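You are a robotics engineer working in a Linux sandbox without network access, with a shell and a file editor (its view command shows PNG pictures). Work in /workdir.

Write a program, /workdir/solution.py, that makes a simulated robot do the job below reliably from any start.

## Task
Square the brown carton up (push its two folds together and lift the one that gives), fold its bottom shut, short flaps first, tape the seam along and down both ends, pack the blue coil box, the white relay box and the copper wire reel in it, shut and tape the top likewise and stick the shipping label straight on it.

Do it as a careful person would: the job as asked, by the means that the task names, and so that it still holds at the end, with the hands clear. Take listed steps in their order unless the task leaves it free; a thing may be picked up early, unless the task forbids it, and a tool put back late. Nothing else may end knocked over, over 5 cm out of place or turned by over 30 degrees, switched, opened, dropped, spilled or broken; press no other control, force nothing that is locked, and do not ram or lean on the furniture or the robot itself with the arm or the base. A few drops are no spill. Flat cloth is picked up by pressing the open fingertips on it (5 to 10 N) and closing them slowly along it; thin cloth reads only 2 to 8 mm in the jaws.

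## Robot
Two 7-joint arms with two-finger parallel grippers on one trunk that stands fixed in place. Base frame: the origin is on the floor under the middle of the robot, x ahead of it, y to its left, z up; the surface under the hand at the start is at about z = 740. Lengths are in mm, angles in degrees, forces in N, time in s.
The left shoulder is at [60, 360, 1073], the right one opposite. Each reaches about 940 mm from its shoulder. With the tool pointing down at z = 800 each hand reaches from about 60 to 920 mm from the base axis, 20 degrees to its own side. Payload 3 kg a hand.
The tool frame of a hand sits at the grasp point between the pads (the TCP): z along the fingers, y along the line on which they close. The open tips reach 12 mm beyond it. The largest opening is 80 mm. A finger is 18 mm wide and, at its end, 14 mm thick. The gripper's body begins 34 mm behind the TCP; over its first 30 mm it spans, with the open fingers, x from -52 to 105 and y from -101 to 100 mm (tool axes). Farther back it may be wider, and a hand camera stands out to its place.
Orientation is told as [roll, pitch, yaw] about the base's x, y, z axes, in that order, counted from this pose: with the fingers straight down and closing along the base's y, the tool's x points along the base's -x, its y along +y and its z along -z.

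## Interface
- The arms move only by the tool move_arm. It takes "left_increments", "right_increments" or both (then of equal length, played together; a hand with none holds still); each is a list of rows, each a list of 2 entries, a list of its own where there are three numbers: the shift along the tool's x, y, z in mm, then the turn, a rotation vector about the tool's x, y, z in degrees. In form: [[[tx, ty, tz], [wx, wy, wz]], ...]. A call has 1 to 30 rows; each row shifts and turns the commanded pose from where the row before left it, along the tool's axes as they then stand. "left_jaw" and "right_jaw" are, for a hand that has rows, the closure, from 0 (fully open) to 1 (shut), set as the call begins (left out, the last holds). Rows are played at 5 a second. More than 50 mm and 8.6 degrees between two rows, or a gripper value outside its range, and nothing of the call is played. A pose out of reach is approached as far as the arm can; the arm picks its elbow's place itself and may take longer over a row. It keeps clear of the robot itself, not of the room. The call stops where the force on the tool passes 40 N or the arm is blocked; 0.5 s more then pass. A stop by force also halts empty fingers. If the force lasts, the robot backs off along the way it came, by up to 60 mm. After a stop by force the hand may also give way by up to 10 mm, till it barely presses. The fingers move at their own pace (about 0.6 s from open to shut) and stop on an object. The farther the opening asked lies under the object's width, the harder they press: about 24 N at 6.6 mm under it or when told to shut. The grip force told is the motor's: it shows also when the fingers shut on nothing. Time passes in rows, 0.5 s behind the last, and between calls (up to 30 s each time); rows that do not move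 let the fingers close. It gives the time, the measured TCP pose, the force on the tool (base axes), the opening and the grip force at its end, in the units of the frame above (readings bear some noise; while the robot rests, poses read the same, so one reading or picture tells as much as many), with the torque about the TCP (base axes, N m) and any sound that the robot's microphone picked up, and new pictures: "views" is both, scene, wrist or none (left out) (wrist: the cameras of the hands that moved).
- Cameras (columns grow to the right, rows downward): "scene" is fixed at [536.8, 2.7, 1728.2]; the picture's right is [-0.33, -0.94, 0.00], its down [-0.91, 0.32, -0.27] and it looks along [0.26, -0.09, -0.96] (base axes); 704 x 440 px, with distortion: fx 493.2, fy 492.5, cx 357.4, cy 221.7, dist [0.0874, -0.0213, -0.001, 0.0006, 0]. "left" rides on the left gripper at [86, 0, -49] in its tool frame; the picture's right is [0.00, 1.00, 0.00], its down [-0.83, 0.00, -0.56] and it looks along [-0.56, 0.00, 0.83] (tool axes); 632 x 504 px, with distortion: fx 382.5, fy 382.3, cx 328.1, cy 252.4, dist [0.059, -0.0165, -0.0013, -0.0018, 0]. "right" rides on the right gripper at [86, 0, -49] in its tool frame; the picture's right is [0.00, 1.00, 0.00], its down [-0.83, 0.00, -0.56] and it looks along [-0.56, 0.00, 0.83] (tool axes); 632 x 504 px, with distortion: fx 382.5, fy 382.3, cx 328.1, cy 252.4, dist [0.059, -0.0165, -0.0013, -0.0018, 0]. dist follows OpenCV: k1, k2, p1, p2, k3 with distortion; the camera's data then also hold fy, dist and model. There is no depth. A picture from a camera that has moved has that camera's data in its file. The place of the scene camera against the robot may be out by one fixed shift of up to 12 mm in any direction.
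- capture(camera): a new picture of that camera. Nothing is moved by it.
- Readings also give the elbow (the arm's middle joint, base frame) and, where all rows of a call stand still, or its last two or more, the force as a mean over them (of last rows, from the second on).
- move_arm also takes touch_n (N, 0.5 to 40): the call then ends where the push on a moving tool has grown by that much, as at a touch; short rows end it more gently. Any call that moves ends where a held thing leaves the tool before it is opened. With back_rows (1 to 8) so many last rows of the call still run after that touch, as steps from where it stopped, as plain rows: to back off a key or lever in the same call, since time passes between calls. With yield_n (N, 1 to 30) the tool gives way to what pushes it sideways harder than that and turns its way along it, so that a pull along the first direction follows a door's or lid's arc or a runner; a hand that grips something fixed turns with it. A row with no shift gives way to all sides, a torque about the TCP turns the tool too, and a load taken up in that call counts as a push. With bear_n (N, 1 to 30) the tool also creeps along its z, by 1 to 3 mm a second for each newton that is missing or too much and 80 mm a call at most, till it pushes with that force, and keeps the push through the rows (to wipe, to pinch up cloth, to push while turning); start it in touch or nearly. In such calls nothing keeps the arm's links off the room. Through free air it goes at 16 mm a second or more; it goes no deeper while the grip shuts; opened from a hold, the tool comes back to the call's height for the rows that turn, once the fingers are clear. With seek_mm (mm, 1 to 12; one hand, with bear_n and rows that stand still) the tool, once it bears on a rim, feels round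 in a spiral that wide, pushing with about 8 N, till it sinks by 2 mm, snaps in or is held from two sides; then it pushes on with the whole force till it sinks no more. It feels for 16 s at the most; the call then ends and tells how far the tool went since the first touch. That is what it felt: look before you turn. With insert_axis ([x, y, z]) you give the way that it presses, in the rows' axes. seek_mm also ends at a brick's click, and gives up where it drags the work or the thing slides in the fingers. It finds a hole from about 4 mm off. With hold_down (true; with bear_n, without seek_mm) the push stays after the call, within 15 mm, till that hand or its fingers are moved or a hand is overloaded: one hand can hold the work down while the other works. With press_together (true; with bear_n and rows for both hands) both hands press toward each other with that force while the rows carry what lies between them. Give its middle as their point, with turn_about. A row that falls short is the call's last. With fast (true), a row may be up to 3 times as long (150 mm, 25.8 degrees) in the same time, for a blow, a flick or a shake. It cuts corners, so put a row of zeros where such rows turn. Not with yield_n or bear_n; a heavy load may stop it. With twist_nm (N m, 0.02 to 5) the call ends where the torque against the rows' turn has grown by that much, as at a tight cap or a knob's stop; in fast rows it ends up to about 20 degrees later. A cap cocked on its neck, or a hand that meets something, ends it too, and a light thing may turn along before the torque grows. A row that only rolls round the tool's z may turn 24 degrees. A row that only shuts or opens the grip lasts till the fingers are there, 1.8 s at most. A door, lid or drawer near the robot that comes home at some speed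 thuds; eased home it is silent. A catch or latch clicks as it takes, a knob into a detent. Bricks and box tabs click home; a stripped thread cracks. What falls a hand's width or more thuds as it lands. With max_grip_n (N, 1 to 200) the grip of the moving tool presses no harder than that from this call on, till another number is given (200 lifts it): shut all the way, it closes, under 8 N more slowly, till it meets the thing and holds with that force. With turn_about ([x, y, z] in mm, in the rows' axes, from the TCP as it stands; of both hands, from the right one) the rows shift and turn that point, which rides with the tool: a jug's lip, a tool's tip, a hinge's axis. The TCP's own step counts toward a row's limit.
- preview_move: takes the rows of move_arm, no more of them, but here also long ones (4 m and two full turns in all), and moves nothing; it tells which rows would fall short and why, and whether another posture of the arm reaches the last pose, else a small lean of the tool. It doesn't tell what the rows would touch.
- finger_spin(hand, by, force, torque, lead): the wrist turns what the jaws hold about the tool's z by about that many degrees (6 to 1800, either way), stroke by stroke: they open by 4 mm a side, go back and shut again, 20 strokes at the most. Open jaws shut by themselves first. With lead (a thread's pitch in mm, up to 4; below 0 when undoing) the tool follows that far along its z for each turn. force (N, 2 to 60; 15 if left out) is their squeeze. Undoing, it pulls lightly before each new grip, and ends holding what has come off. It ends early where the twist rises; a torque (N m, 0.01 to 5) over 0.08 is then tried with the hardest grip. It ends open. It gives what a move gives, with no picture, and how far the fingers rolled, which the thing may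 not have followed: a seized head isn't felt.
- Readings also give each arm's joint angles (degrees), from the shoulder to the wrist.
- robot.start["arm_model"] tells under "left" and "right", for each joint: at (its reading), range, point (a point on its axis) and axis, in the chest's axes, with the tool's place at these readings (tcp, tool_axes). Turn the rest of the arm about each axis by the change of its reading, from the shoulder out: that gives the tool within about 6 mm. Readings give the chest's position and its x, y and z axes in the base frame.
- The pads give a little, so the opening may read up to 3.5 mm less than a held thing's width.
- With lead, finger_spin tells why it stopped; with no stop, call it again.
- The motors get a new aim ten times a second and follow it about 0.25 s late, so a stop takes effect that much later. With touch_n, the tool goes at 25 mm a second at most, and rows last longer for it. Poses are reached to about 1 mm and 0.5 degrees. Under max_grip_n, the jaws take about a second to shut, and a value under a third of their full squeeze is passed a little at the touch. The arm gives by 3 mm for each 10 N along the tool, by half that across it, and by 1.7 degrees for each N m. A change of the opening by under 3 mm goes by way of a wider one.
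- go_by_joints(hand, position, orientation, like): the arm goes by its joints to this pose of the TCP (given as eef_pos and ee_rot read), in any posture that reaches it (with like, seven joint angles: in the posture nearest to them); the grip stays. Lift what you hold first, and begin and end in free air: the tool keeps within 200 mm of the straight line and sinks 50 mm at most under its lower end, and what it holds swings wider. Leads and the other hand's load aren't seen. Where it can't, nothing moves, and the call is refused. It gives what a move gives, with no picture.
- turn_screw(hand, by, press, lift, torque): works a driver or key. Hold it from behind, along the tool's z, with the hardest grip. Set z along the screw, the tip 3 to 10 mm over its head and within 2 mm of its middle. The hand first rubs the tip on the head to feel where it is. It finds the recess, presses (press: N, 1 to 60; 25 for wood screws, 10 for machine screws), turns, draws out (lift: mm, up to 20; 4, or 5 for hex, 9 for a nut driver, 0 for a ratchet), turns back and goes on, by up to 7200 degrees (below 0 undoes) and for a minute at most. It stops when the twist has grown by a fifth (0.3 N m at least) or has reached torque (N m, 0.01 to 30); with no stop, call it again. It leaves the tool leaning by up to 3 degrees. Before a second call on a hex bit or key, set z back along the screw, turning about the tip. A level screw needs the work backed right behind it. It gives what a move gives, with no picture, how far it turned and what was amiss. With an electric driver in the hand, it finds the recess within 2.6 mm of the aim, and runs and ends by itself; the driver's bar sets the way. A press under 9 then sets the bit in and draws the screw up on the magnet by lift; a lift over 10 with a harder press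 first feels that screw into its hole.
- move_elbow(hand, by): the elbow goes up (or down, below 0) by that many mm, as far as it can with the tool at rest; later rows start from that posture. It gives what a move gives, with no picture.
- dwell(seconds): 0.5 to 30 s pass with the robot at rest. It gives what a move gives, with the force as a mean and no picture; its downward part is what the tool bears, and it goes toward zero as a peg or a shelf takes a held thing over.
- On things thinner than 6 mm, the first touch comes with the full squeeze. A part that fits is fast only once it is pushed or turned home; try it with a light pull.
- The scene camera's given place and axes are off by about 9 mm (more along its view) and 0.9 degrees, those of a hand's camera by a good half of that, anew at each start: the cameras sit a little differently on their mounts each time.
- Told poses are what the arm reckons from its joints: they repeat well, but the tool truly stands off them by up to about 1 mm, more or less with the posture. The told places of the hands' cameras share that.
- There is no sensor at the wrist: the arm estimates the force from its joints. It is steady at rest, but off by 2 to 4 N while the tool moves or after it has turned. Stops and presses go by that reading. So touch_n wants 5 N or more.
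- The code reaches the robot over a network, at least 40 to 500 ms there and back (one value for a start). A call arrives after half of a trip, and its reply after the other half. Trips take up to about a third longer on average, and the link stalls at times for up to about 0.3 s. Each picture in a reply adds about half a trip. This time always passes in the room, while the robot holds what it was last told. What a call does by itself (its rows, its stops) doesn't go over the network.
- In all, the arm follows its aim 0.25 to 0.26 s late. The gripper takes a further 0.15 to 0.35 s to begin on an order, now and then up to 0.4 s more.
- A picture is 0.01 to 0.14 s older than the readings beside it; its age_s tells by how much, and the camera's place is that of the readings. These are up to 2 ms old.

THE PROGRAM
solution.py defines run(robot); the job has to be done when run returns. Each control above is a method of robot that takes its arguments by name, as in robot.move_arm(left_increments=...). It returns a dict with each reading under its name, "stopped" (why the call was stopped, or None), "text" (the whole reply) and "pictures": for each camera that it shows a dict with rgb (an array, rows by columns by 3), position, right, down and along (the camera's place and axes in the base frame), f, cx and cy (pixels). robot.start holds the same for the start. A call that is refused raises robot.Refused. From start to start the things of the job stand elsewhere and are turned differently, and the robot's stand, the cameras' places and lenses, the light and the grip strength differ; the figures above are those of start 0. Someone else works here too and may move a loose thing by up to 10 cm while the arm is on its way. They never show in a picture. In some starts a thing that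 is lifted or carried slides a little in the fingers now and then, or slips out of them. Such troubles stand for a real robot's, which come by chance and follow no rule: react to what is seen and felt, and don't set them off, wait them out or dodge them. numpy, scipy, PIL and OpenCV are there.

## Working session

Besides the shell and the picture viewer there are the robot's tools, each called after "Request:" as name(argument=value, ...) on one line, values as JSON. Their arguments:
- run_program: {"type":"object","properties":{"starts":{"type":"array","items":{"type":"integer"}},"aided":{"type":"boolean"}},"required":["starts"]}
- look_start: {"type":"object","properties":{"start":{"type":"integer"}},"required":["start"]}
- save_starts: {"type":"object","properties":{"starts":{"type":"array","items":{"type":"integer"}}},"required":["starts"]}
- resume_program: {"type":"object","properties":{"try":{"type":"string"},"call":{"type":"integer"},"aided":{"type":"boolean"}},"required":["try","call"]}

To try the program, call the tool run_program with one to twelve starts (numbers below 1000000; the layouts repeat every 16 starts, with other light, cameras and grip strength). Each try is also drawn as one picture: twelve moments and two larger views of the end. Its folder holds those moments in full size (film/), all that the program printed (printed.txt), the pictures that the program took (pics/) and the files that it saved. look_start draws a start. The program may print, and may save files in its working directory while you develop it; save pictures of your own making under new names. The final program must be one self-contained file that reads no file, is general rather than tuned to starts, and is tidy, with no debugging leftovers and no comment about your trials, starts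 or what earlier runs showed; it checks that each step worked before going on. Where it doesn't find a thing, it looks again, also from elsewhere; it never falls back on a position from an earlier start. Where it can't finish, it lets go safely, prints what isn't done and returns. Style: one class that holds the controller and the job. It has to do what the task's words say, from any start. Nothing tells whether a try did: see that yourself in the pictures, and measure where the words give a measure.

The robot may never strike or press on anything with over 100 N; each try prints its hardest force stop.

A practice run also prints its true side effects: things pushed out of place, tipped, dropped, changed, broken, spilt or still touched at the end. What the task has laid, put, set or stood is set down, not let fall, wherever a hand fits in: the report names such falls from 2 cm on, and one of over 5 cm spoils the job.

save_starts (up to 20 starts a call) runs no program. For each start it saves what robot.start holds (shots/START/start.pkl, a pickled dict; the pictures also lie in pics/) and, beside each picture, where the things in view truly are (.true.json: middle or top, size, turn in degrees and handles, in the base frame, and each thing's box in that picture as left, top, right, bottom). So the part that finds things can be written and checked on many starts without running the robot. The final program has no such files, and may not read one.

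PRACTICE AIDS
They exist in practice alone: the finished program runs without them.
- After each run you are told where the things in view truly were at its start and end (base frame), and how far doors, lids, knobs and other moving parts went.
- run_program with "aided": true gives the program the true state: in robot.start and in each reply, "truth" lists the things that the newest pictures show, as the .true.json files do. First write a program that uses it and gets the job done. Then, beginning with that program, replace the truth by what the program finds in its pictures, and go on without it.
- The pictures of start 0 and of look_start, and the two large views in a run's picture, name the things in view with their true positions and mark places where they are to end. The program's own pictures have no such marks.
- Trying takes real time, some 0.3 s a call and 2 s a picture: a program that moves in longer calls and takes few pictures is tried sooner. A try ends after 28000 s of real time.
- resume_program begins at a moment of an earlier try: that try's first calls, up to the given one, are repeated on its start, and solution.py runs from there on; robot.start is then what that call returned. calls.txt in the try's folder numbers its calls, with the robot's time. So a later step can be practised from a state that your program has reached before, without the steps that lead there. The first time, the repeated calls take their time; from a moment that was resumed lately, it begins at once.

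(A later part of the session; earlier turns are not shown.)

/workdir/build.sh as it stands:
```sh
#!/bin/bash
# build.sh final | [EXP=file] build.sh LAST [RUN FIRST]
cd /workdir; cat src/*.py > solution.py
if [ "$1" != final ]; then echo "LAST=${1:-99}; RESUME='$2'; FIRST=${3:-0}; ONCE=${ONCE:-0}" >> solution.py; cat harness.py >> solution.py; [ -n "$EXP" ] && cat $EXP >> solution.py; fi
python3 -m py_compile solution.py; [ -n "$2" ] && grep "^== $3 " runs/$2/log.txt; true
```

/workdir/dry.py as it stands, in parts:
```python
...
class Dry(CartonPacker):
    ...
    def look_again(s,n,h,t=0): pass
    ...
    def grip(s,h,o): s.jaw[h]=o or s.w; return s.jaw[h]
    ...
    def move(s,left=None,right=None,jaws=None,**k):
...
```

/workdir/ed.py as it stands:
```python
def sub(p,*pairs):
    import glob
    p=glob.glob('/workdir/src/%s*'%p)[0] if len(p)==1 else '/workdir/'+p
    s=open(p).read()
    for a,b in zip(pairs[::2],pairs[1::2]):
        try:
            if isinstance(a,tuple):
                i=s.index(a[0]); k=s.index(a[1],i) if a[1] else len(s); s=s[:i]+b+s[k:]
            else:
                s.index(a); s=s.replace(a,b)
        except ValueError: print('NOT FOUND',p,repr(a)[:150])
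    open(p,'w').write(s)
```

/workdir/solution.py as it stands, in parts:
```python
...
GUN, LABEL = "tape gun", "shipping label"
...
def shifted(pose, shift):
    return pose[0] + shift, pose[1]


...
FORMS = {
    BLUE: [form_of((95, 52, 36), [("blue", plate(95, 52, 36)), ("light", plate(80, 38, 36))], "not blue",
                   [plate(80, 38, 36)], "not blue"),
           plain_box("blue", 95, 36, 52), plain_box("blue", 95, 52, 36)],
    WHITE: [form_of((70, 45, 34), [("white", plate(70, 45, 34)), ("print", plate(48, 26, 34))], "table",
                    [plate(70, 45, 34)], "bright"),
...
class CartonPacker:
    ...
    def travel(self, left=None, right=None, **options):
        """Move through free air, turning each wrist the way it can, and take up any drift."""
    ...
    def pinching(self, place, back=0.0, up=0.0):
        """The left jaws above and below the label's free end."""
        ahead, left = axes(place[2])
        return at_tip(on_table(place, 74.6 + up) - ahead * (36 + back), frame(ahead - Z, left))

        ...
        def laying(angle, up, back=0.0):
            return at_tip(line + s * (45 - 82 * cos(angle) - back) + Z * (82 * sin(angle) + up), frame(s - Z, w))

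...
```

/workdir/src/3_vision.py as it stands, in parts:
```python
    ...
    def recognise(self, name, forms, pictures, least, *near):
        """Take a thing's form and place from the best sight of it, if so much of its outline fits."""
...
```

```bash
cd /workdir; cat src/5_job.py
```

```text
    # ------------------------------------------------------------ handling loose things

    def look_again(self, name, hand, tolerance=15):
        """Update a thing's place from the hand's newest picture; it must still be about there."""
        form, before = self.forms[name], self.places[name]
        forms = [form] if form is FORMS[name][0] else FORMS[name]
        if not self.recognise(name, forms, [self.pictures[hand]], 0.4, before, 40):
            self.rise(hand, height=1000)
            self.find(name)
            raise RuntimeError(f"the {name} isn't where it was")
        shift = self.places[name] - before
        if (self.forms[name].size != form.size or np.linalg.norm(shift[:2]) > tolerance
                or abs(wrap(shift[2], 0, form.period)) > 10):
            raise RuntimeError(f"the {name} has moved")

    def pick(self, name, grasp, looks):
        """Go to a thing, looking at it so many times on the way, and grip it."""
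        hand, width = grasp.hand, self.forms[name].size[1]

        def backed(distance):
            pose = self.grasp_pose(name, self.places[name], grasp)
            return shifted(pose, -distance * pose[1][:, 2])

        self.travel(**{hand: [shifted(backed(HOVER), 70 * Z), backed(HOVER)]}, jaws={hand: grasp.opening},
                    views="wrist" if looks else None)
        if looks:
            self.look_again(name, hand)
        self.move(**{hand: backed(45)}, step=25, views="wrist" if looks > 1 else None)
        if looks > 1:
            self.look_again(name, hand, 6)
        if self.move(**{hand: backed(0)}, step=10, touch=12):
            raise RuntimeError(f"the fingers met something above the {name}")
        if abs(self.grip(hand, 0) - width + 1) > 5:
            self.grip(hand, grasp.opening)
            raise RuntimeError(f"the {name} isn't well in the jaws")
        self.held[hand] = SimpleNamespace(name=name, pose=backed(0), opening=grasp.opening, width=width)

    def set_down(self, hand, pose, lift):
        """Carry what the hand holds to a pose, lower it till it stands, and let go."""
        held = self.held[hand]
        above = shifted(pose, lift * Z)
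        self.rise(hand, height=above[0][2])
        self.travel(**{hand: [above, shifted(pose, 25 * Z)]}, step=30, degrees=7)
        self.move(**{hand: pose}, step=6, touch=8)
        if held.name in GOODS and pose is not held.pose and self.pose(hand)[0][2] > pose[0][2] + 15:
            self.clutter.append(prism(placed(disc(60, 35), vec(*pose[0][:2], 0))))
            raise RuntimeError(f"something lies under the {held.name}")
        self.grip(hand, held.opening)
        del self.held[hand]
        self.move(**{hand: shifted(self.aim[hand], -HOVER * pose[1][:, 2])}, views="wrist")

    def shift(self, name, spot, grasp, setting):
        """Move a loose thing to another place on the table."""
        hand = grasp.hand
        other = "left" if hand == "right" else "right"
        if abs(self.aim[other][0][1]) < 500:
            self.park(other)
        self.pick(name, grasp, 2 * (name in GOODS))
        start, end = self.aim[hand], self.grasp_pose(name, spot, setting)
        way = np.vstack([disc(120, 0) * k + start[0] + (end[0] - start[0]) * share
                         for k in (0.3, 0.65, 1) for share in np.linspace(0, 1, 12)])
        obstacles = self.obstacles(name) + [self.carton_solid()]
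        lift = next((lift for lift in (45, 60, 100) if clearance(way + (lift - 30) * Z, obstacles) > 8), 200)
        self.set_down(hand, end, lift)
        self.places[name] = spot
        if name in GOODS:
            self.look_again(name, hand)
        self.rise(hand)

    def drag(self, hand, start, end, opening, press):
        """Press the fingertips on a thing, by so many mm, and slide it along the table."""
        self.travel(**{hand: [shifted(start, 130 * Z - 30 * start[1][:, 2]), shifted(start, 25 * Z)]},
                    jaws={hand: opening})
        self.move(**{hand: shifted(start, -press * Z)}, step=8, rest=1)
        if self.pose(hand)[0][2] > start[0][2] + 8:
            raise RuntimeError("the fingers met something too soon")
        self.move(**{hand: shifted(end, -press * Z)}, step=12, degrees=3, rest=1)
        self.move(**{hand: [shifted(end, 30 * Z), shifted(end, 130 * Z - 30 * end[1][:, 2])]})

    def nudge(self, name, spot, way):
        """Slide a thing that can't be gripped where it lies."""
        hand = way[0]
        self.park("left" if hand == "right" else "right")
        if name in GOODS:
            pose = self.nudging(self.places[name], *way)
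            self.travel(**{hand: shifted(pose, 60 * Z - HOVER * pose[1][:, 2])}, jaws={hand: 80}, views="wrist")
            self.look_again(name, hand)
        self.drag(hand, *(self.nudging(place, *way) for place in (self.places[name], spot)), 4, 4)
        self.places[name] = spot
        self.rise(hand)
        self.find(name)

    def topple(self, name, hand, stroke):
        """Push over a thing that stands on edge."""
        self.drag(hand, *stroke, 4, 0)
        self.rise(hand)

    def arrange(self, goods, keep_free):
        """Move goods about until these are out of the way and fit for packing; False if there is no room."""
        for _ in range(4):
            moves = self.plan_moves(goods, keep_free)
            if moves is None:
                return False
            for action, name, spot, *way in moves:
                action(name, spot, *way)
                if np.linalg.norm(self.places[name][:2] - spot[:2]) > 8:
                    break
            else:
                return True
        raise RuntimeError("the goods are still in the way")

    def let_go(self):
        """Put back what the hands still hold, but for the sticky label, and take them up and away."""
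        for hand in HANDS:
            held = self.held.get(hand)
            try:
                if held and self.opening(hand) < held.width / 2:
                    del self.held[hand]
                elif held and held.name == GUN:
                    self.put_gun_back()
                elif held and held.name in GOODS:
                    self.set_down(hand, held.pose, 180)
                if hand not in self.held and self.opening(hand) < 10:
                    self.grip(hand, 40)
                self.rise(hand, height=max(1000, self.aim[hand][0][2] + 20))
            except RuntimeError as trouble:
                print(f"Taking the {hand} hand away: {trouble}")
        self.unwind(*(hand for hand in HANDS if hand not in self.held and self.aim[hand][0][2] > 990))

    # ------------------------------------------------------------ erecting the carton

    def make_room(self):
        """Choose where to open the carton, and move the goods that are in the way."""
        self.site = self.choose_site()
        keep_free = np.vstack([self.opening_room(self.site)[0], self.working_room()])
        if not self.arrange(GOODS, keep_free[keep_free[:, 2] < TABLE + 65]):
            raise RuntimeError("there is no room to arrange the goods")

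    def drag_carton(self, start, end, height):
        """Slide the carton along the table under the right hand's open fingertips."""
        self.drag("right", *(at_tip(on_table(place, height), leaning(-axes(place[2])[0], 0))
                             for place in (start, end)), 80, 7)

    def square_up(self):
        """Open the flat carton and fold it beyond square, so that it springs back to square."""
        for _ in range(8):
            state = self.carton_now()
            off_site = abs(state[:3] - self.site) / (12, 12, 4)
            if state[3] > 70 or self.stance != "lying":
                return
            if state[3] > 15:
                self.overfold(state[:3], state[3])
            elif off_site.max() > 1:
                middles = [place - vec(*axes(place[2])[1][:2], 0) * SHORT for place in (state[:3], self.site)]
                self.drag_carton(*middles, 11.6)
                self.carton[:3] = self.site
            else:
                self.pop_open(state[:3])
        raise RuntimeError("the carton doesn't stay square")

    def squeeze(self, yaw):
        """The force with which the hands press toward each other across this direction."""
        return (self.force("left") - self.force("right")) @ axes(yaw)[1] / 2

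    def pop_open(self, site):
        """Push the two folds together and lift the right one, which gives."""
        def left(press):
            return at_left_fold(site, 1, -press, 1.6)

        self.travel([at_left_fold(site, 0, 12, 120), at_left_fold(site, 0, 12, 25)],
                    [at_right_fold(site, 0, -12, 125), at_right_fold(site, 0, -12, 30)],
                    jaws={"left": 56, "right": 56})
        self.move(at_left_fold(site, 1, 8, 4), at_right_fold(site, 0, -8, 10), step=10)
        self.move([left(-4), left(11)], [at_right_fold(site, 0, press, 7.5) for press in (-4, 11)],
                  step=3, rest=2)
        self.move(right=at_right_fold(site, 0, 11, 31), step=6, rest=2)
        self.move(left(4), [at_right_fold(site, 20, 6), at_right_fold(site, 27, 4), at_right_fold(site, 33, 4)],
                  step=6, rest=3)
        if self.squeeze(site[2]) > 16:
            self.move(left(2), [at_right_fold(site, 20, 0), at_right_fold(site, 0, 5, 10)], step=10)
            self.move(at_left_fold(site, 1, 12, 4), at_right_fold(site, 0, -12, 10), step=8)
            self.rise(*HANDS, height=900)
            return
        self.move(right=[at_right_fold(site, angle, 4) for angle in (39, 45)], step=10, rest=1)
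        self.move(left=at_left_fold(site, 22, -2, 8.2), step=10)
        self.move(right=[at_right_fold(site, angle, 2) for angle in (50, 55, 60)], step=10, rest=4)
        self.move(right=[at_right_fold(site, 45, -1), at_right_fold(site, 30, -6),
                         at_right_fold(site, 22, -20)], step=12)
        self.move([at_left_fold(site, 22, 15, 14), at_left_fold(site, 10, 30, 180)],
                  [at_right_fold(site, 22, -22, 10), at_right_fold(site, 22, -22, 130)])
        self.carton[3] = 21

    def overfold(self, site, angle):
        """Lead the risen fold over to the other side, as far as the creases go, and back."""
        beside = astride_fold(site, angle, -10, -10)
        self.travel([at_left_fold(site, 12, 20, 130), at_left_fold(site, 12, 14, 25)],
                    [shifted(beside, 80 * Z), shifted(beside, 25 * Z)], jaws={"left": 56, "right": 50})
        self.move(at_left_fold(site, 12, 10, 7), astride_fold(site, angle, -3, -8), step=12)
        self.move(at_left_fold(site, 12, 1.5, 5.2), astride_fold(site, angle, 2, 2), step=4)
        self.move(at_left_fold(site, 24, 2.5, 8.8),
                  [astride_fold(site, a, 3, 2) for a in np.linspace(angle, 70, 8)[1:]], step=10)
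        upright = range(74, 99, 6)
        self.move([at_left_fold(site, 24, max(3, 27 - 74 * cos(a) / sin(a)), 8.8) for a in upright],
                  [astride_fold(site, a, 8, 1) for a in upright], step=6, rest=1)
        self.move(left=[at_left_fold(site, 24, 45, 20), at_left_fold(site, 24, 85, 150),
                        at_left_fold(site, 0, 220, 250)])
        self.move(right=[astride_fold(site, a, 7) for a in np.linspace(102, 133, 8)], step=10, rest=10)
        self.move(right=[astride_fold(site, a, 0) for a in range(125, 74, -10)], step=15, rest=1)
        self.move(right=shifted(self.aim["right"], 100 * Z - 30 * axes(site[2])[1]))
        self.carton[3] = 78

    def tumble(self, tumble, start, end, stance, state):
        """Squeeze the carton between both hands, turn it, and see that it is as meant."""
        def both(*pairs):
            return {hand: list(poses) for hand, poses in zip(HANDS, zip(*pairs))}

        def at(progress, lift, press):
            return tumbling(tumble, start, end, progress, lift, press)

        self.travel(**both(at(0, 110, -40), at(0, 0, -18)), jaws={"left": 44, "right": 44})
        trouble = None
        try:
            self.move(**both(at(0, 0, -6)), step=8)
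            self.move(**both(at(0, 0, 5)), step=3, rest=2)
            if self.squeeze(start[2]) < 4:
                raise RuntimeError("the carton isn't between the hands")
            self.move(**both(*(at(k, 11, 5) for k in np.linspace(0, 1, 10))), step=15, degrees=5)
            self.move(**both(at(1, -1, 5)), step=4, rest=1)
        except RuntimeError as error:
            trouble = error
        apart = {hand: side * axes(end[2])[1] for hand, side in HANDS.items()}
        self.move(**{hand: shifted(self.aim[hand], 23 * apart[hand]) for hand in HANDS}, step=10)
        self.move(**{hand: shifted(self.aim[hand], 27 * apart[hand] + 130 * Z) for hand in HANDS})
        self.before_turn = self.stance, self.carton
        self.stance, self.carton = stance, state
        self.view_carton()
        if trouble or self.stance != stance:
            raise RuntimeError(trouble or "the carton hasn't turned")

    def stand_up(self):
        """Stand the squared carton on its top flaps."""
        self.square_up()
        if self.stance == "lying":
            state, end = self.carton, standing_place(self.site)
            start = state[:3] - vec(*axes(state[2])[1][:2], 0) * 112 * cos(state[3]) / sin(state[3])
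            self.tumble(STAND_UP, start, end, "bottom up", vec(*end[:2], -90, 88, 0, 0, 0, 0))

    def turn_over(self):
        """Turn the carton end over end, in two quarter turns, onto its taped bottom."""
        turns = {"bottom up": (ONTO_END, TURNING, TURNING - 15 * X, "on end"),
                 "on end": (ONTO_BOTTOM, TURNING - 15 * X, TURNING + 20 * X, "upright")}
        self.carton_now()
        while self.stance in turns:
            tumble, start, end, stance = turns[self.stance]
            if (abs(self.carton[:3] - start) > (15, 15, 6)).any():
                self.tumble(SWIVEL, self.carton[:3], start, self.stance, vec(*start, *self.carton[3:]))
            self.tumble(tumble, self.carton[:3], end, stance, vec(*end, 90, 0, 0, 0, 0))

    # ------------------------------------------------------------ flaps

    def hinges(self):
        """The middle of each upper flap's hinge, with the direction outward from it."""
        s, w = axes(self.carton[2])
        middle = vec(*self.carton[:2], MIDDLE[self.stance])
        return {FAR: (middle + s * LONG + Z * SHORT_WALL, s), NEAR: (middle - s * LONG + Z * SHORT_WALL, -s),
                LEFT: (middle + w * SHORT + Z * LONG_WALL, w), RIGHT: (middle - w * SHORT + Z * LONG_WALL, -w)}

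    def leading(self, place, angle, radius=58):
        """The right hand astride the right flap of the carton at a place, so far from the hinge."""
        s, w = axes(place[2])
        along = Z * cos(angle) + w * sin(angle)
        hinge = vec(*place[:2], MIDDLE[self.stance] + LONG_WALL + 1) - w * (SHORT + CARD / 2)
        return hinge + radius * along, frame(-along, -s)

    def lead_to(self, site):
        """Lead the standing carton by its right flap to a place."""
        for _ in range(3):
            start = self.carton_now()[:3].copy()
< truncated lines 279-399 >
...30 * axes(self.carton[2])[1]),
                         self.lookout("right")], views="both")
        self.carton[LEFT] = 90
        if self.find_carton()[4:].min() < 60:
            raise RuntimeError("the flaps aren't shut")

    # ------------------------------------------------------------ taping

    def top(self):
        """The middle of the shut carton's upper face."""
        return vec(*self.carton[:2], MIDDLE[self.stance] + LONG_WALL + CARD / 2)

    def beyond_far_end(self):
        """Two poses that lead the gun, nose down, from the right to above the carton's far end."""
        above = [rolling(self.top(), self.carton[2], 138, 20, 90, pitch, 0) for pitch in (80, 88)]
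        return [shifted(above[0], -150 * axes(self.carton[2])[1]), above[1]]

    def take_gun(self):
        self.travel(right=(vec(560, -500, 1050), TOOL_DOWN))
        self.unwind("right")
        self.pick(GUN, SimpleNamespace(hand="right", lean=0, shift=0, depth=14, opening=60,
                                       heading=self.places[GUN][2]), 1)
        self.gun_home = self.places[GUN]
        self.rise("right", height=970)
        self.move(right=self.beyond_far_end(), step=30, degrees=6, views="wrist")

    def put_gun_back(self):
        """Level the gun beside the carton and lay it where it was taken."""
        position, rotation = self.aim["right"]
        if rotation[2, 2] > -0.5:
            s, w = axes(self.carton[2])
            self.move(right=[(position + 40 * Z, turn(Z, 6) @ rotation),
                             (self.top() + 40 * s - 230 * w + 110 * Z, leaning(-s, 0))], step=40, degrees=7)
        self.set_down("right", self.held["right"].pose, 100)

    def turn_face_up(self, name, spot, grasp, setting):
        """Lift the gun by the end of its handle till it hangs, and lay it down on its other face."""
        position, rotation = self.grasp_pose(name, spot, setting)
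        ahead, left = axes(spot[2])

        def at(forward, up, lean):
            return position + forward * ahead + up * Z, turn(left, -lean) @ rotation

        self.pick(name, grasp, 0)
        try:
            self.rise("right", height=at(0, 320, 0)[0][2])
            self.move(right=(at(40, 320, 0)[0], self.aim["right"][1]), step=20)
            self.travel(right=[at(40, 320, 0), at(150, 310, 45)], step=20)
            self.move(right=[at(150, 282, 45), at(70, 245, 40), at(0, 195, 30), at(0, 100, 15), at(0, 10, 0)],
                      step=15, degrees=5, rest=2)
        finally:
            self.held.pop("right", None)
            self.grip("right", grasp.opening)
        self.rise("right")

    def fetch_gun(self):
        """See that the gun lies in its place; bring it back if it has slipped out of the jaws."""
        for _ in range(7):
            self.find(GUN)
            if self.forms[GUN] is FORMS[GUN][0] and (abs(self.places[GUN] - self.gun_home) < (15, 15, 8)).all():
                self.gun_home = None
                return
            middle = on_table(self.places[GUN])
            eye = middle + 330 * Z + 170 * unit(vec(300, -600, TABLE) - middle)
            self.travel(right=within_reach("right", looking(eye, middle)), jaws={"right": 80}, views="wrist")
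            self.recognise(GUN, [self.forms[GUN]], [self.pictures["right"]], 0.6, self.places[GUN], 20)
            action, *plan = self.plan_return()
            action(GUN, *plan)
        raise RuntimeError("the gun isn't back in its place")

    def roll_tape(self):
        """Run the gun up the far end, along the seam and down the near end, and cut the tape."""
        top, yaw, far, near = self.top(), self.carton[2], LONG + CARD, -LONG - CARD
        s, w = axes(yaw)
        offset, droop = self.gun_seat()

        def at(*point):
            position, rotation = rolling(top, yaw, *point)
            return position - rotation @ droop.T @ offset, rotation @ droop.T

        def roll(*points, sound="rip"):
            self.move(right=[at(*point) for point in points], step=8, degrees=4, rest=4)
            return sound in self.heard

        def lay_tail(along, slope, pitch, first, *heights):
            """Roll over an end wall, pressing harder at each height till tape is heard to come off."""
            press = next((press for press in range(6, 31, 3) if roll((along, first, slope, pitch, press))), 0)
            for height in heights if press else ():
                any(roll((along, height, slope, pitch, press + more)) for more in (3, 6, 9))
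            return press

        self.call("move_elbow", hand="right", by=150)
        self.move(right=[at(138, 0, 90, 88, 0), at(126, -46, 90, 85, 0)], step=20)
        if not lay_tail(far, 90, 85, -46, -30, -11):
            raise RuntimeError("the tape doesn't take on the far end")
        roll(*((far, 0, slope, 76 + slope / 10, 9) for slope in (90, 70, 45, 20, 0)), (105, 0, 0, 75, 11))
        height = next((height for height in range(0, -9, -2) if roll((82, height, 0, 73, 11))), -4) - 1.5
        if not roll((60, height, 0, 70, 11), (0, height, 0, 65, 10)):
            raise RuntimeError("the tape doesn't run off the roll")
        pin = outside_flap(top - CARD * Z + SHORT * w - 20 * s, w, 90, 22, 32)
        self.move(left=[shifted(self.aim["left"], 37 * Z - 10 * s),
                        shifted(self.aim["left"], 52 * Z + 110 * w - 20 * s), shifted(pin, 40 * Z)],
                  jaws={"left": 40})
        self.move(left=shifted(pin, -8 * Z), step=10)
        roll((-50, height, 0, 55, 10), (-108, height, 0, 46, 10))
        self.move(right=[at(near - 8, 8, 0, 40, 0), at(near - 20, 10, -90, 28, 0),
                         at(near - 10, -11, -90, 15, 0)], step=14, degrees=6)
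        lay_tail(near, -90, 15, -11, -31, -47)
        roll((near, -45, -90, 20, 2), (near, -45, -90, 40, 2))
        for pitch in (45, 49, 53):
            if roll((near, -45, -90, pitch, 8), sound="snap"):
                break
        self.move(right=[at(-135, -45, -90, pitch, 0), at(-170, -40, -90, pitch, 0),
                         shifted(at(-168, 60, -90, 50, 0), -50 * w)], step=20)

    def taped(self):
        """Whether tape is seen along the whole seam and down both ends."""
        if self.carton_now()[4:].min() < 60:
            return False
        top, (s, w), end = self.top(), axes(self.carton[2]), LONG + CARD
        if self.tape_cover(top - 102 * s, s, 204, Z) < 0.9:
            return False
        self.travel(looking(top - 250 * s + 40 * w + 90 * Z, top - end * s - 20 * Z),
                    within_reach("right", looking(top + 220 * s - 90 * w + 90 * Z, top + end * s - 20 * Z)),
                    views="wrist")
        tails = [self.tape_cover(top + side * end * s - 10 * Z, -Z, 28, side * s) for side in (1, -1)]
        self.rise(*HANDS, height=1050)
        return min(tails) > 0.8

    def seal(self):
        """Shut the flaps on top and tape them, unless that is seen to be done."""
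        if self.gun_home is not None:
            self.fetch_gun()
        if self.taped():
            return
        self.shut()
        self.take_gun()
        self.roll_tape()
        self.put_gun_back()
        self.gun_home = None
        self.rise(*HANDS, height=1000)
        if not self.taped():
            raise RuntimeError("the tape doesn't cover the seam and both ends")

    # ------------------------------------------------------------ packing and labelling

    def lay_ready(self, name):
        """Bring a good to where it can be gripped for packing; False if it isn't seen or has no room."""
        return (name in self.places or self.seek(name)) and self.arrange([name], placed(disc(90, 0), WORK))

    def pack(self, name):
        """Get one good into the carton; one that has slipped is fetched again, unless it fell in."""
        self.carton_now()
        if name not in self.places and self.contents() > self.filled[name] + 400 and not self.seek(name, 0.75):
            return
        if not self.lay_ready(name):
            self.lead_to(self.site_aside())
            if not self.lay_ready(name):
                raise RuntimeError(f"the {name} can't be got at")
        self.open_out()
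        self.filled.setdefault(name, self.contents())
        grasps = self.packing_grasps(name, self.places[name])
        if not grasps:
            raise RuntimeError(f"the carton stands too near the {name}")
        self.park("right")
        self.pick(name, grasps[0], 2)
        del self.places[name]
        self.put_in(name)

    def put_in(self, name):
        """Set the held good on the carton's floor, with the hand turned so that it fits in."""
        length, width, tall = self.forms[name].size
        lean, shift, depth, (along, across), roll, height = PACKING[name]
        height += (tall - depth) * cos(roll) + width / 2 * sin(roll)
        s, w = axes(self.carton[2])
        pose = at_tip(on_table(self.carton, height) + s * along + w * across, turn(w, -roll) @ leaning(-w, lean))
        above = shifted(pose, (230 - height) * Z)
        self.rise("left", height=above[0][2])
        self.travel(left=[above, shifted(pose, 30 * Z)], step=35)
        if self.move(left=pose, step=6, touch=22):
            self.move(left=shifted(self.aim["left"], -8 * Z), step=4)
        self.grip("left", width + (22 if roll else 10))
        del self.held["left"]
        self.move(left=[shifted(pose, 20 * Z - 0.3 * roll * s), shifted(above, -40 * Z - roll * s)], step=20,
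                  views="wrist")
        lid = 0.7 * plate(length, width, 0) + (tall + 5) * Z
        middle = on_table(self.carton) + s * along + w * (across - shift)
        score, _ = self.search(lambda place: [("not card", [placed(lid, place)])], "any", middle[:2], 18,
                               [self.carton[2] + 90], [self.pictures["left"]], 3.0)
        before = self.carton[:2].copy()
        if score < 0.5 or np.linalg.norm(self.view_carton()[:2] - before) > 30:
            raise RuntimeError(f"the {name} isn't seen in the carton")

    def pinching(self, place, back=0.0, up=0.0):
        """The left jaws above and below the label's free end."""
        ahead, left = axes(place[2])
        return at_tip(on_table(place, 74.6 + up) - ahead * (36 + back), frame(ahead - Z, left))

    def take_label(self):
        """Pinch the label's free end and peel it off upward."""
        def room(shift):
            poses = [self.pinching(self.places[LABEL], back, up) for back, up in ((0, 0), (45, 0), (45, 60))]
            return clearance(hand_points(poses, 44), [self.carton_solid(self.carton + np.pad(shift, (0, 6)))])

        state = self.carton_now()
        w = axes(state[2])[1][:2]
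        shift = next((-k * w for k in range(0, 100, 15) if room(-k * w) > 12), -100 * w)
        if shift.any():
            self.drag_carton(state[:3], state[:3] + vec(*shift, 0), self.top()[2] - TABLE)
            self.carton[:2] += shift
            self.view_carton()
        place = self.places[LABEL]
        ahead = axes(place[2])[0]
        self.travel(left=looking(on_table(place, 260) - 190 * ahead, on_table(place, 75)), views="wrist")
        self.look_again(LABEL, "left")
        place = self.places[LABEL]
        self.travel(left=[self.pinching(place, 45, 80), self.pinching(place, 45)], jaws={"left": 44})
        self.move(left=self.pinching(place), step=12)
        self.grip("left", 14)
        self.move(left=self.pinching(place, 0, 11), step=6)
        self.held["left"] = SimpleNamespace(name=LABEL, width=0)
        self.grip("left", 0)
        self.move(left=self.pinching(place, 0, 130), step=10, views="both")

    def stick_label(self):
        """Lay the label on the left flap, free end first, pin it, let go and dab it down."""
        if "left" not in self.held:
            if self.labelled():
                return
            self.take_label()
        s, w = axes(self.carton[2])
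        line = self.top() + 38 * w

        def laying(angle, up, back=0.0):
            return at_tip(line + s * (45 - 82 * cos(angle) - back) + Z * (82 * sin(angle) + up), frame(s - Z, w))

        def dabbing(along, up):
            return at_tip(line + s * along + Z * up, leaning(s, 20), x=9)

        self.travel(left=[laying(53, 50), laying(53, 8)], step=30, jaws={"left": 0})
        self.move(left=[laying(53, -2), laying(45, -2), laying(35, -2), laying(25, -2), laying(15, -1),
                        laying(9, 0)], step=8, views="both")
        self.travel(right=[dabbing(85, 110), within_reach("right", dabbing(85, 20))], jaws={"right": 16})
        self.move(right=[dabbing(34, 12), dabbing(34, -4)], step=8, rest=1)
        self.move(left=laying(9, 6), jaws={"left": 14}, rest=4)
        del self.held["left"]
        self.move(left=[laying(9, 6, 15), laying(9, 6, 40)], step=6)
        self.move(left=shifted(laying(9, 90, 60), 130 * w))
        for along in (5, -20, -45):
            self.move(right=[dabbing(along + 25, 15), dabbing(along, 15), dabbing(along, -4)], step=10, rest=1)
        self.move(right=[dabbing(-45, 30), dabbing(-45, 110)])
        if not self.labelled():
            raise RuntimeError("the label isn't seen straight on the top")

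    def labelled(self):
        """Whether the whole label is seen on the carton's top, in line with the seam."""
        state = self.carton_now()
        pictures = list(self.pictures.values())

        def model(place):
            return [placed(plate(100, 64, self.top()[2] - TABLE), place)]

        score, place = self.search(lambda place: [("light", model(place))], "any", state[:2], 60,
                                   state[2] + np.arange(-20, 21, 5), pictures, 3.0)
        place, share, _ = self.refine(model, "not card", place, vec(10, 10, 6), pictures, (10, 5, 2))
        return score > 0.5 and share > 0.5 and abs(place[2] - state[2]) < 8

    # ------------------------------------------------------------ the job

    def steps(self):
        return [("find the things", self.survey),
                ("make room", self.make_room),
                ("square the carton up", self.square_up),
                ("stand it up", self.stand_up),
                ("shut and tape the bottom", self.seal),
                ("turn it over", self.turn_over),
                *((f"pack the {name}", lambda name=name: self.pack(name)) for name in GOODS),
                ("shut and tape the top", self.seal),
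                ("stick the label on", self.stick_label)]

    def attempt(self, title, step):
        for _ in range(8):
            try:
                step()
                return True
            except RuntimeError as trouble:
                print(f"Trying to {title}: {trouble}")
                self.let_go()
        return False

    def run(self):
        steps = self.steps()
        while steps and self.attempt(*steps[0]):
            steps.pop(0)
        self.attempt("take the hands away", lambda: self.park(*HANDS))
        print("Not done: " + "; ".join(title for title, _ in steps) if steps else "The job is done.")
```

```bash
cd /workdir; cat src/2_motion.py; grep -n "__init__" -A32 src/1_head.py | tail -60; cat src/9_tail.py
```

```text
class CartonPacker:
    """The controller of both arms, the vision and the job.

    A step that goes wrong raises RuntimeError; it is then tried again from what is seen.
    """

    def __init__(self, robot):
        self.robot = robot
        self.readings = robot.start
        self.aim = {hand: self.pose(hand) for hand in HANDS}
        self.heard = ""
        self.pictures = {}
        self.grey = {}
        self.mounts = {camera: np.zeros(6) for camera in ("scene", *HANDS)}
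        self.places = {}
        self.forms = {name: forms[0] for name, forms in FORMS.items()}
        self.clutter = []
        self.table = None
        self.carton = None
        self.stance = "lying"
        self.before_turn = None
        self.site = None
        self.held = {}
        self.filled = {}
        self.gun_home = None

    # ------------------------------------------------------------ motion

    def pose(self, hand):
        angles = Rotation.from_euler("xyz", self.readings[hand + "_ee_rot"], degrees=True)
        return vec(*self.readings[hand + "_eef_pos"]), angles.as_matrix() @ TOOL_DOWN

    def force(self, hand):
        return vec(*self.readings.get(hand + "_mean force", self.readings[hand + "_wrist_force"]))

    def opening(self, hand):
        return self.readings[hand + "_gripper_width"]

    def call(self, control, **arguments):
        """Work one control; keep its readings, sounds and pictures."""
        try:
            reply = getattr(self.robot, control)(**arguments)
        except self.robot.Refused as refusal:
            raise RuntimeError(f"{control} was refused: {refusal}") from refusal
        if control != "capture":
            self.readings = reply
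            self.pictures = {}
        self.heard += str(reply.get("heard") or "")
        for camera, shot in (reply.get("pictures") or {}).items():
            self.pictures[camera] = self.develop(camera, shot)
        return reply

    def move(self, left=None, right=None, step=40, degrees=8, rest=0, jaws=None, views=None,
             touch=None):
        """Lead the hands through poses in step with each other; True if a touch ended it.

        Slow work in contact that a brief knock has stopped is taken up once more, more slowly.
        """
        tracks = tracks_along({hand: [self.aim[hand], *([path] if isinstance(path, tuple) else path)]
                               for hand, path in zip(HANDS, (left, right)) if path is not None},
                              step, degrees, rest)
        options = {hand + "_jaw": 1 - opening / 80 for hand, opening in (jaws or {}).items()}
        if touch:
            options["touch_n"] = touch
        self.heard = ""
        total = max(map(len, tracks.values())) - 1
        for first in range(0, total, 30):
            if views and first + 30 >= total:
                options["views"] = views
            for hand, track in tracks.items():
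                options[hand + "_increments"] = increments(track[first:first + 31])
            reply = self.call("move_arm", **options)
            trouble = reply["stopped"]
            if max(np.linalg.norm(self.pose(hand)[0] - track[:first + 31][-1][0])
                   for hand, track in tracks.items()) > 6:
                trouble = trouble or next((key for key in reply if "out of reach" in key), None)
            if not trouble:
                continue
            self.aim.update({hand: self.pose(hand) for hand in tracks})
            if touch and "as was asked" in trouble:
                return True
            if "left the tool" in trouble:
                self.held = {hand: held for hand, held in self.held.items() if self.opening(hand) > 10}
            if "passed its limit" not in trouble or not 2.5 < step <= 15:
                raise RuntimeError(trouble)
            gaps = sum(np.linalg.norm([pose[0] - self.aim[hand][0] for pose in track], axis=1)
                       for hand, track in tracks.items())
            row = first + gaps[first:first + 30].argmin()
            return self.move(**{hand: track[row:] for hand, track in tracks.items()},
                             step=2.5, degrees=degrees, rest=rest, views=views, touch=touch)
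        self.aim.update({hand: track[-1] for hand, track in tracks.items()})
        return False

    def travel(self, left=None, right=None, **options):
        """Move through free air, turning each wrist the way it can, and take up any drift."""
        paths = {}
        for hand, path in (("left", left), ("right", right)):
            if path is None:
                continue
            paths[hand] = [path] if isinstance(path, tuple) else list(path)
            paths[hand][:-1] = [within_reach(hand, pose) for pose in paths[hand][:-1]]
            start, end = self.aim[hand], paths[hand][0]
            rolls = wrist_roll(hand, start), wrist_roll(hand, end)
            if abs(rolls[1] - rolls[0]) > 120:
                middle = (start[0] + end[0]) / 2
                heading = azimuth(middle - shoulder(hand)) + HANDS[hand] * np.mean(rolls)
                paths[hand].insert(0, (middle, leaning(-axes(heading)[0], 0)))
        self.move(**paths, rest=1, **options)
        for hand in paths:
            if hand not in self.held and np.linalg.norm(self.pose(hand)[0] - self.aim[hand][0]) > 2.5:
                self.aim[hand] = self.pose(hand)

    def grip(self, hand, opening):
        """Set the jaws, wait for them, and return the opening that they reach."""
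        self.move(**{hand: self.aim[hand]}, rest=4, jaws={hand: opening})
        return self.opening(hand)

    def rise(self, *hands, height=960):
        """Lift the hands straight up, and inward only as far as their reach asks."""
        self.move(**{hand: within_reach(hand, shifted(self.aim[hand], max(0, height - self.aim[hand][0][2]) * Z))
                     for hand in hands})

    def park(self, *hands):
        """Take the hands out of the scene camera's view of the table."""
        self.travel(**{hand: (vec(370, 540 * HANDS[hand], 1030), TOOL_DOWN) for hand in hands},
                    views="scene")

    def lookout(self, hand):
        """The pose from which a hand's camera sees the whole carton from its own side."""
        return looking(vec(575, -120 + 290 * HANDS[hand], 1130), on_table(WORK, 100))

    def unwind(self, *hands):
        """Bring arms whose joints have drifted back to a plain posture; only in free air."""
        for hand in hands:
            joints = self.readings[hand + "_joint angles"]
            if abs(joints[2]) < 25 and abs(joints[4]) < 60 and joints[5] > 15:
                continue
            position, rotation = self.aim[hand]
            angles = Rotation.from_matrix(rotation @ TOOL_DOWN).as_euler("xyz", degrees=True)
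            like = [-HANDS[hand] * azimuth(position - shoulder(hand)), 10, 0, 110, 0, 60,
                    wrist_roll(hand, self.aim[hand])]
            try:
                self.call("go_by_joints", hand=hand, position=position.tolist(),
                          orientation=angles.tolist(), like=[float(angle) for angle in like])
            except RuntimeError as trouble:
                print(f"The {hand} arm keeps its posture: {trouble}")
            self.aim[hand] = self.pose(hand)



def run(robot):
    CartonPacker(robot).run()
```

```bash
cd /workdir; cat > /tmp/e.py <<'EOF'
from ed import sub
sub('2', "        self.gun_home = None\n", "        self.gun_home = None\n        self.peeled = False\n")
sub('5', '''        """Pinch the label's free end and peel it off upward."""''',
 '''        """Pinch the label's free end and peel it off upward; grip it anew if it clings to a finger."""''',
 '''        self.look_again(LABEL, "left")
        place = self.places[LABEL]
        self.travel(left=[self.pinching(place, 45, 80), self.pinching(place, 45)], jaws={"left": 44})
        self.move(left=self.pinching(place), step=12)
        self.grip("left", 14)
        self.move(left=self.pinching(place, 0, 11), step=6)
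        self.held["left"] = SimpleNamespace(name=LABEL, width=0)
        self.grip("left", 0)
        self.move(left=self.pinching(place, 0, 130), step=10, views="both")
''', '''        if not self.peeled or self.recognise(LABEL, FORMS[LABEL], [self.pictures["left"]], 0.4, place, 40):
            self.look_again(LABEL, "left")
            place = self.places[LABEL]
            self.travel(left=[self.pinching(place, 45, 80), self.pinching(place, 45)], jaws={"left": 44})
            self.move(left=self.pinching(place), step=12)
            self.grip("left", 14)
            self.move(left=self.pinching(place, 0, 11), step=6)
        self.held["left"] = SimpleNamespace(name=LABEL, width=0)
        self.peeled = True
        self.grip("left", 0)
        self.move(left=shifted(self.aim["left"], 119 * Z), step=10)
''', '''laying(9, 0)], step=8, views="both")''', '''laying(9, 0)], step=8)''')
EOF
./py /tmp/e.py; ./build.sh final; grep -n "def recognise" -A28 src/3_vision.py; ./py dry.py 3 2>&1 | tail -5; tail -5 solution.py; ls runs/084/ runs/084/* | head -40
```

```text
247:    def recognise(self, name, forms, pictures, least, *near):
248-        """Take a thing's form and place from the best sight of it, if so much of its outline fits."""
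249-        sights = [self.spot(name, form, picture, *near) for form, picture in product(forms, pictures)]
250-        sights = [sight for sight in sights if sight and sight.share > least]
251-        if sights:
252-            sight = max(sights, key=lambda sight: sight.share + sight.score)
253-            self.forms[name], self.places[name] = sight.form, sight.place
254-        return bool(sights)
255-
256-    def spot_carton(self, pictures, stance, guess, span=125, swing=15):
257-        """The carton's state in this stance, near a guess, and the edges that show it."""
258-        def model(state):
259-            return carton_plates(state, stance)
260-
261-        def zones(place):
262-            return [("card", model(vec(*place, *guess[3:])))]
263-
264-        yaws = guess[2] + np.arange(-swing, swing + 1, 5)
265-        score, place = self.search(zones, "not card", guess[:2], span, yaws, pictures, 5.0)
266-        state = vec(*place, *guess[3:])
267-        if stance == "lying":
268-            spread = vec(15, 15, 5, 8, 0.1, 0.1, 0.1, 0.1)
269-            state = self.scan(stance, state, [3], range(2, 136, 7), pictures)
270-        else:
271-            spread = vec(15, 15, 5, 3, 10, 10, 10, 10)
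272-            state[:4] = self.refine(model, "card", state, spread, pictures, (10,))[0][:4]
273-            state = self.scan(stance, state, (FAR, LEFT, NEAR, RIGHT), range(-75, 91, 15), pictures)
274-        state, share, finds = self.refine(model, "card", state, spread, pictures, (14, 7, 4))
275-        return SimpleNamespace(stance=stance, place=state, model=model, finds=finds, score=score, share=share)
take_label:1946 l feeder 3:-3
stick_label:1971 hands 3:0
stick_label:1972 hands 3:7
stick_label:1974 hands 3:11
stick_label:1978 hands 3:4
        print("Not done: " + "; ".join(title for title, _ in steps) if steps else "The job is done.")


def run(robot):
    CartonPacker(robot).run()ls: cannot access 'runs/084/': No such file or directory
ls: cannot access 'runs/084/*': No such file or directory
```

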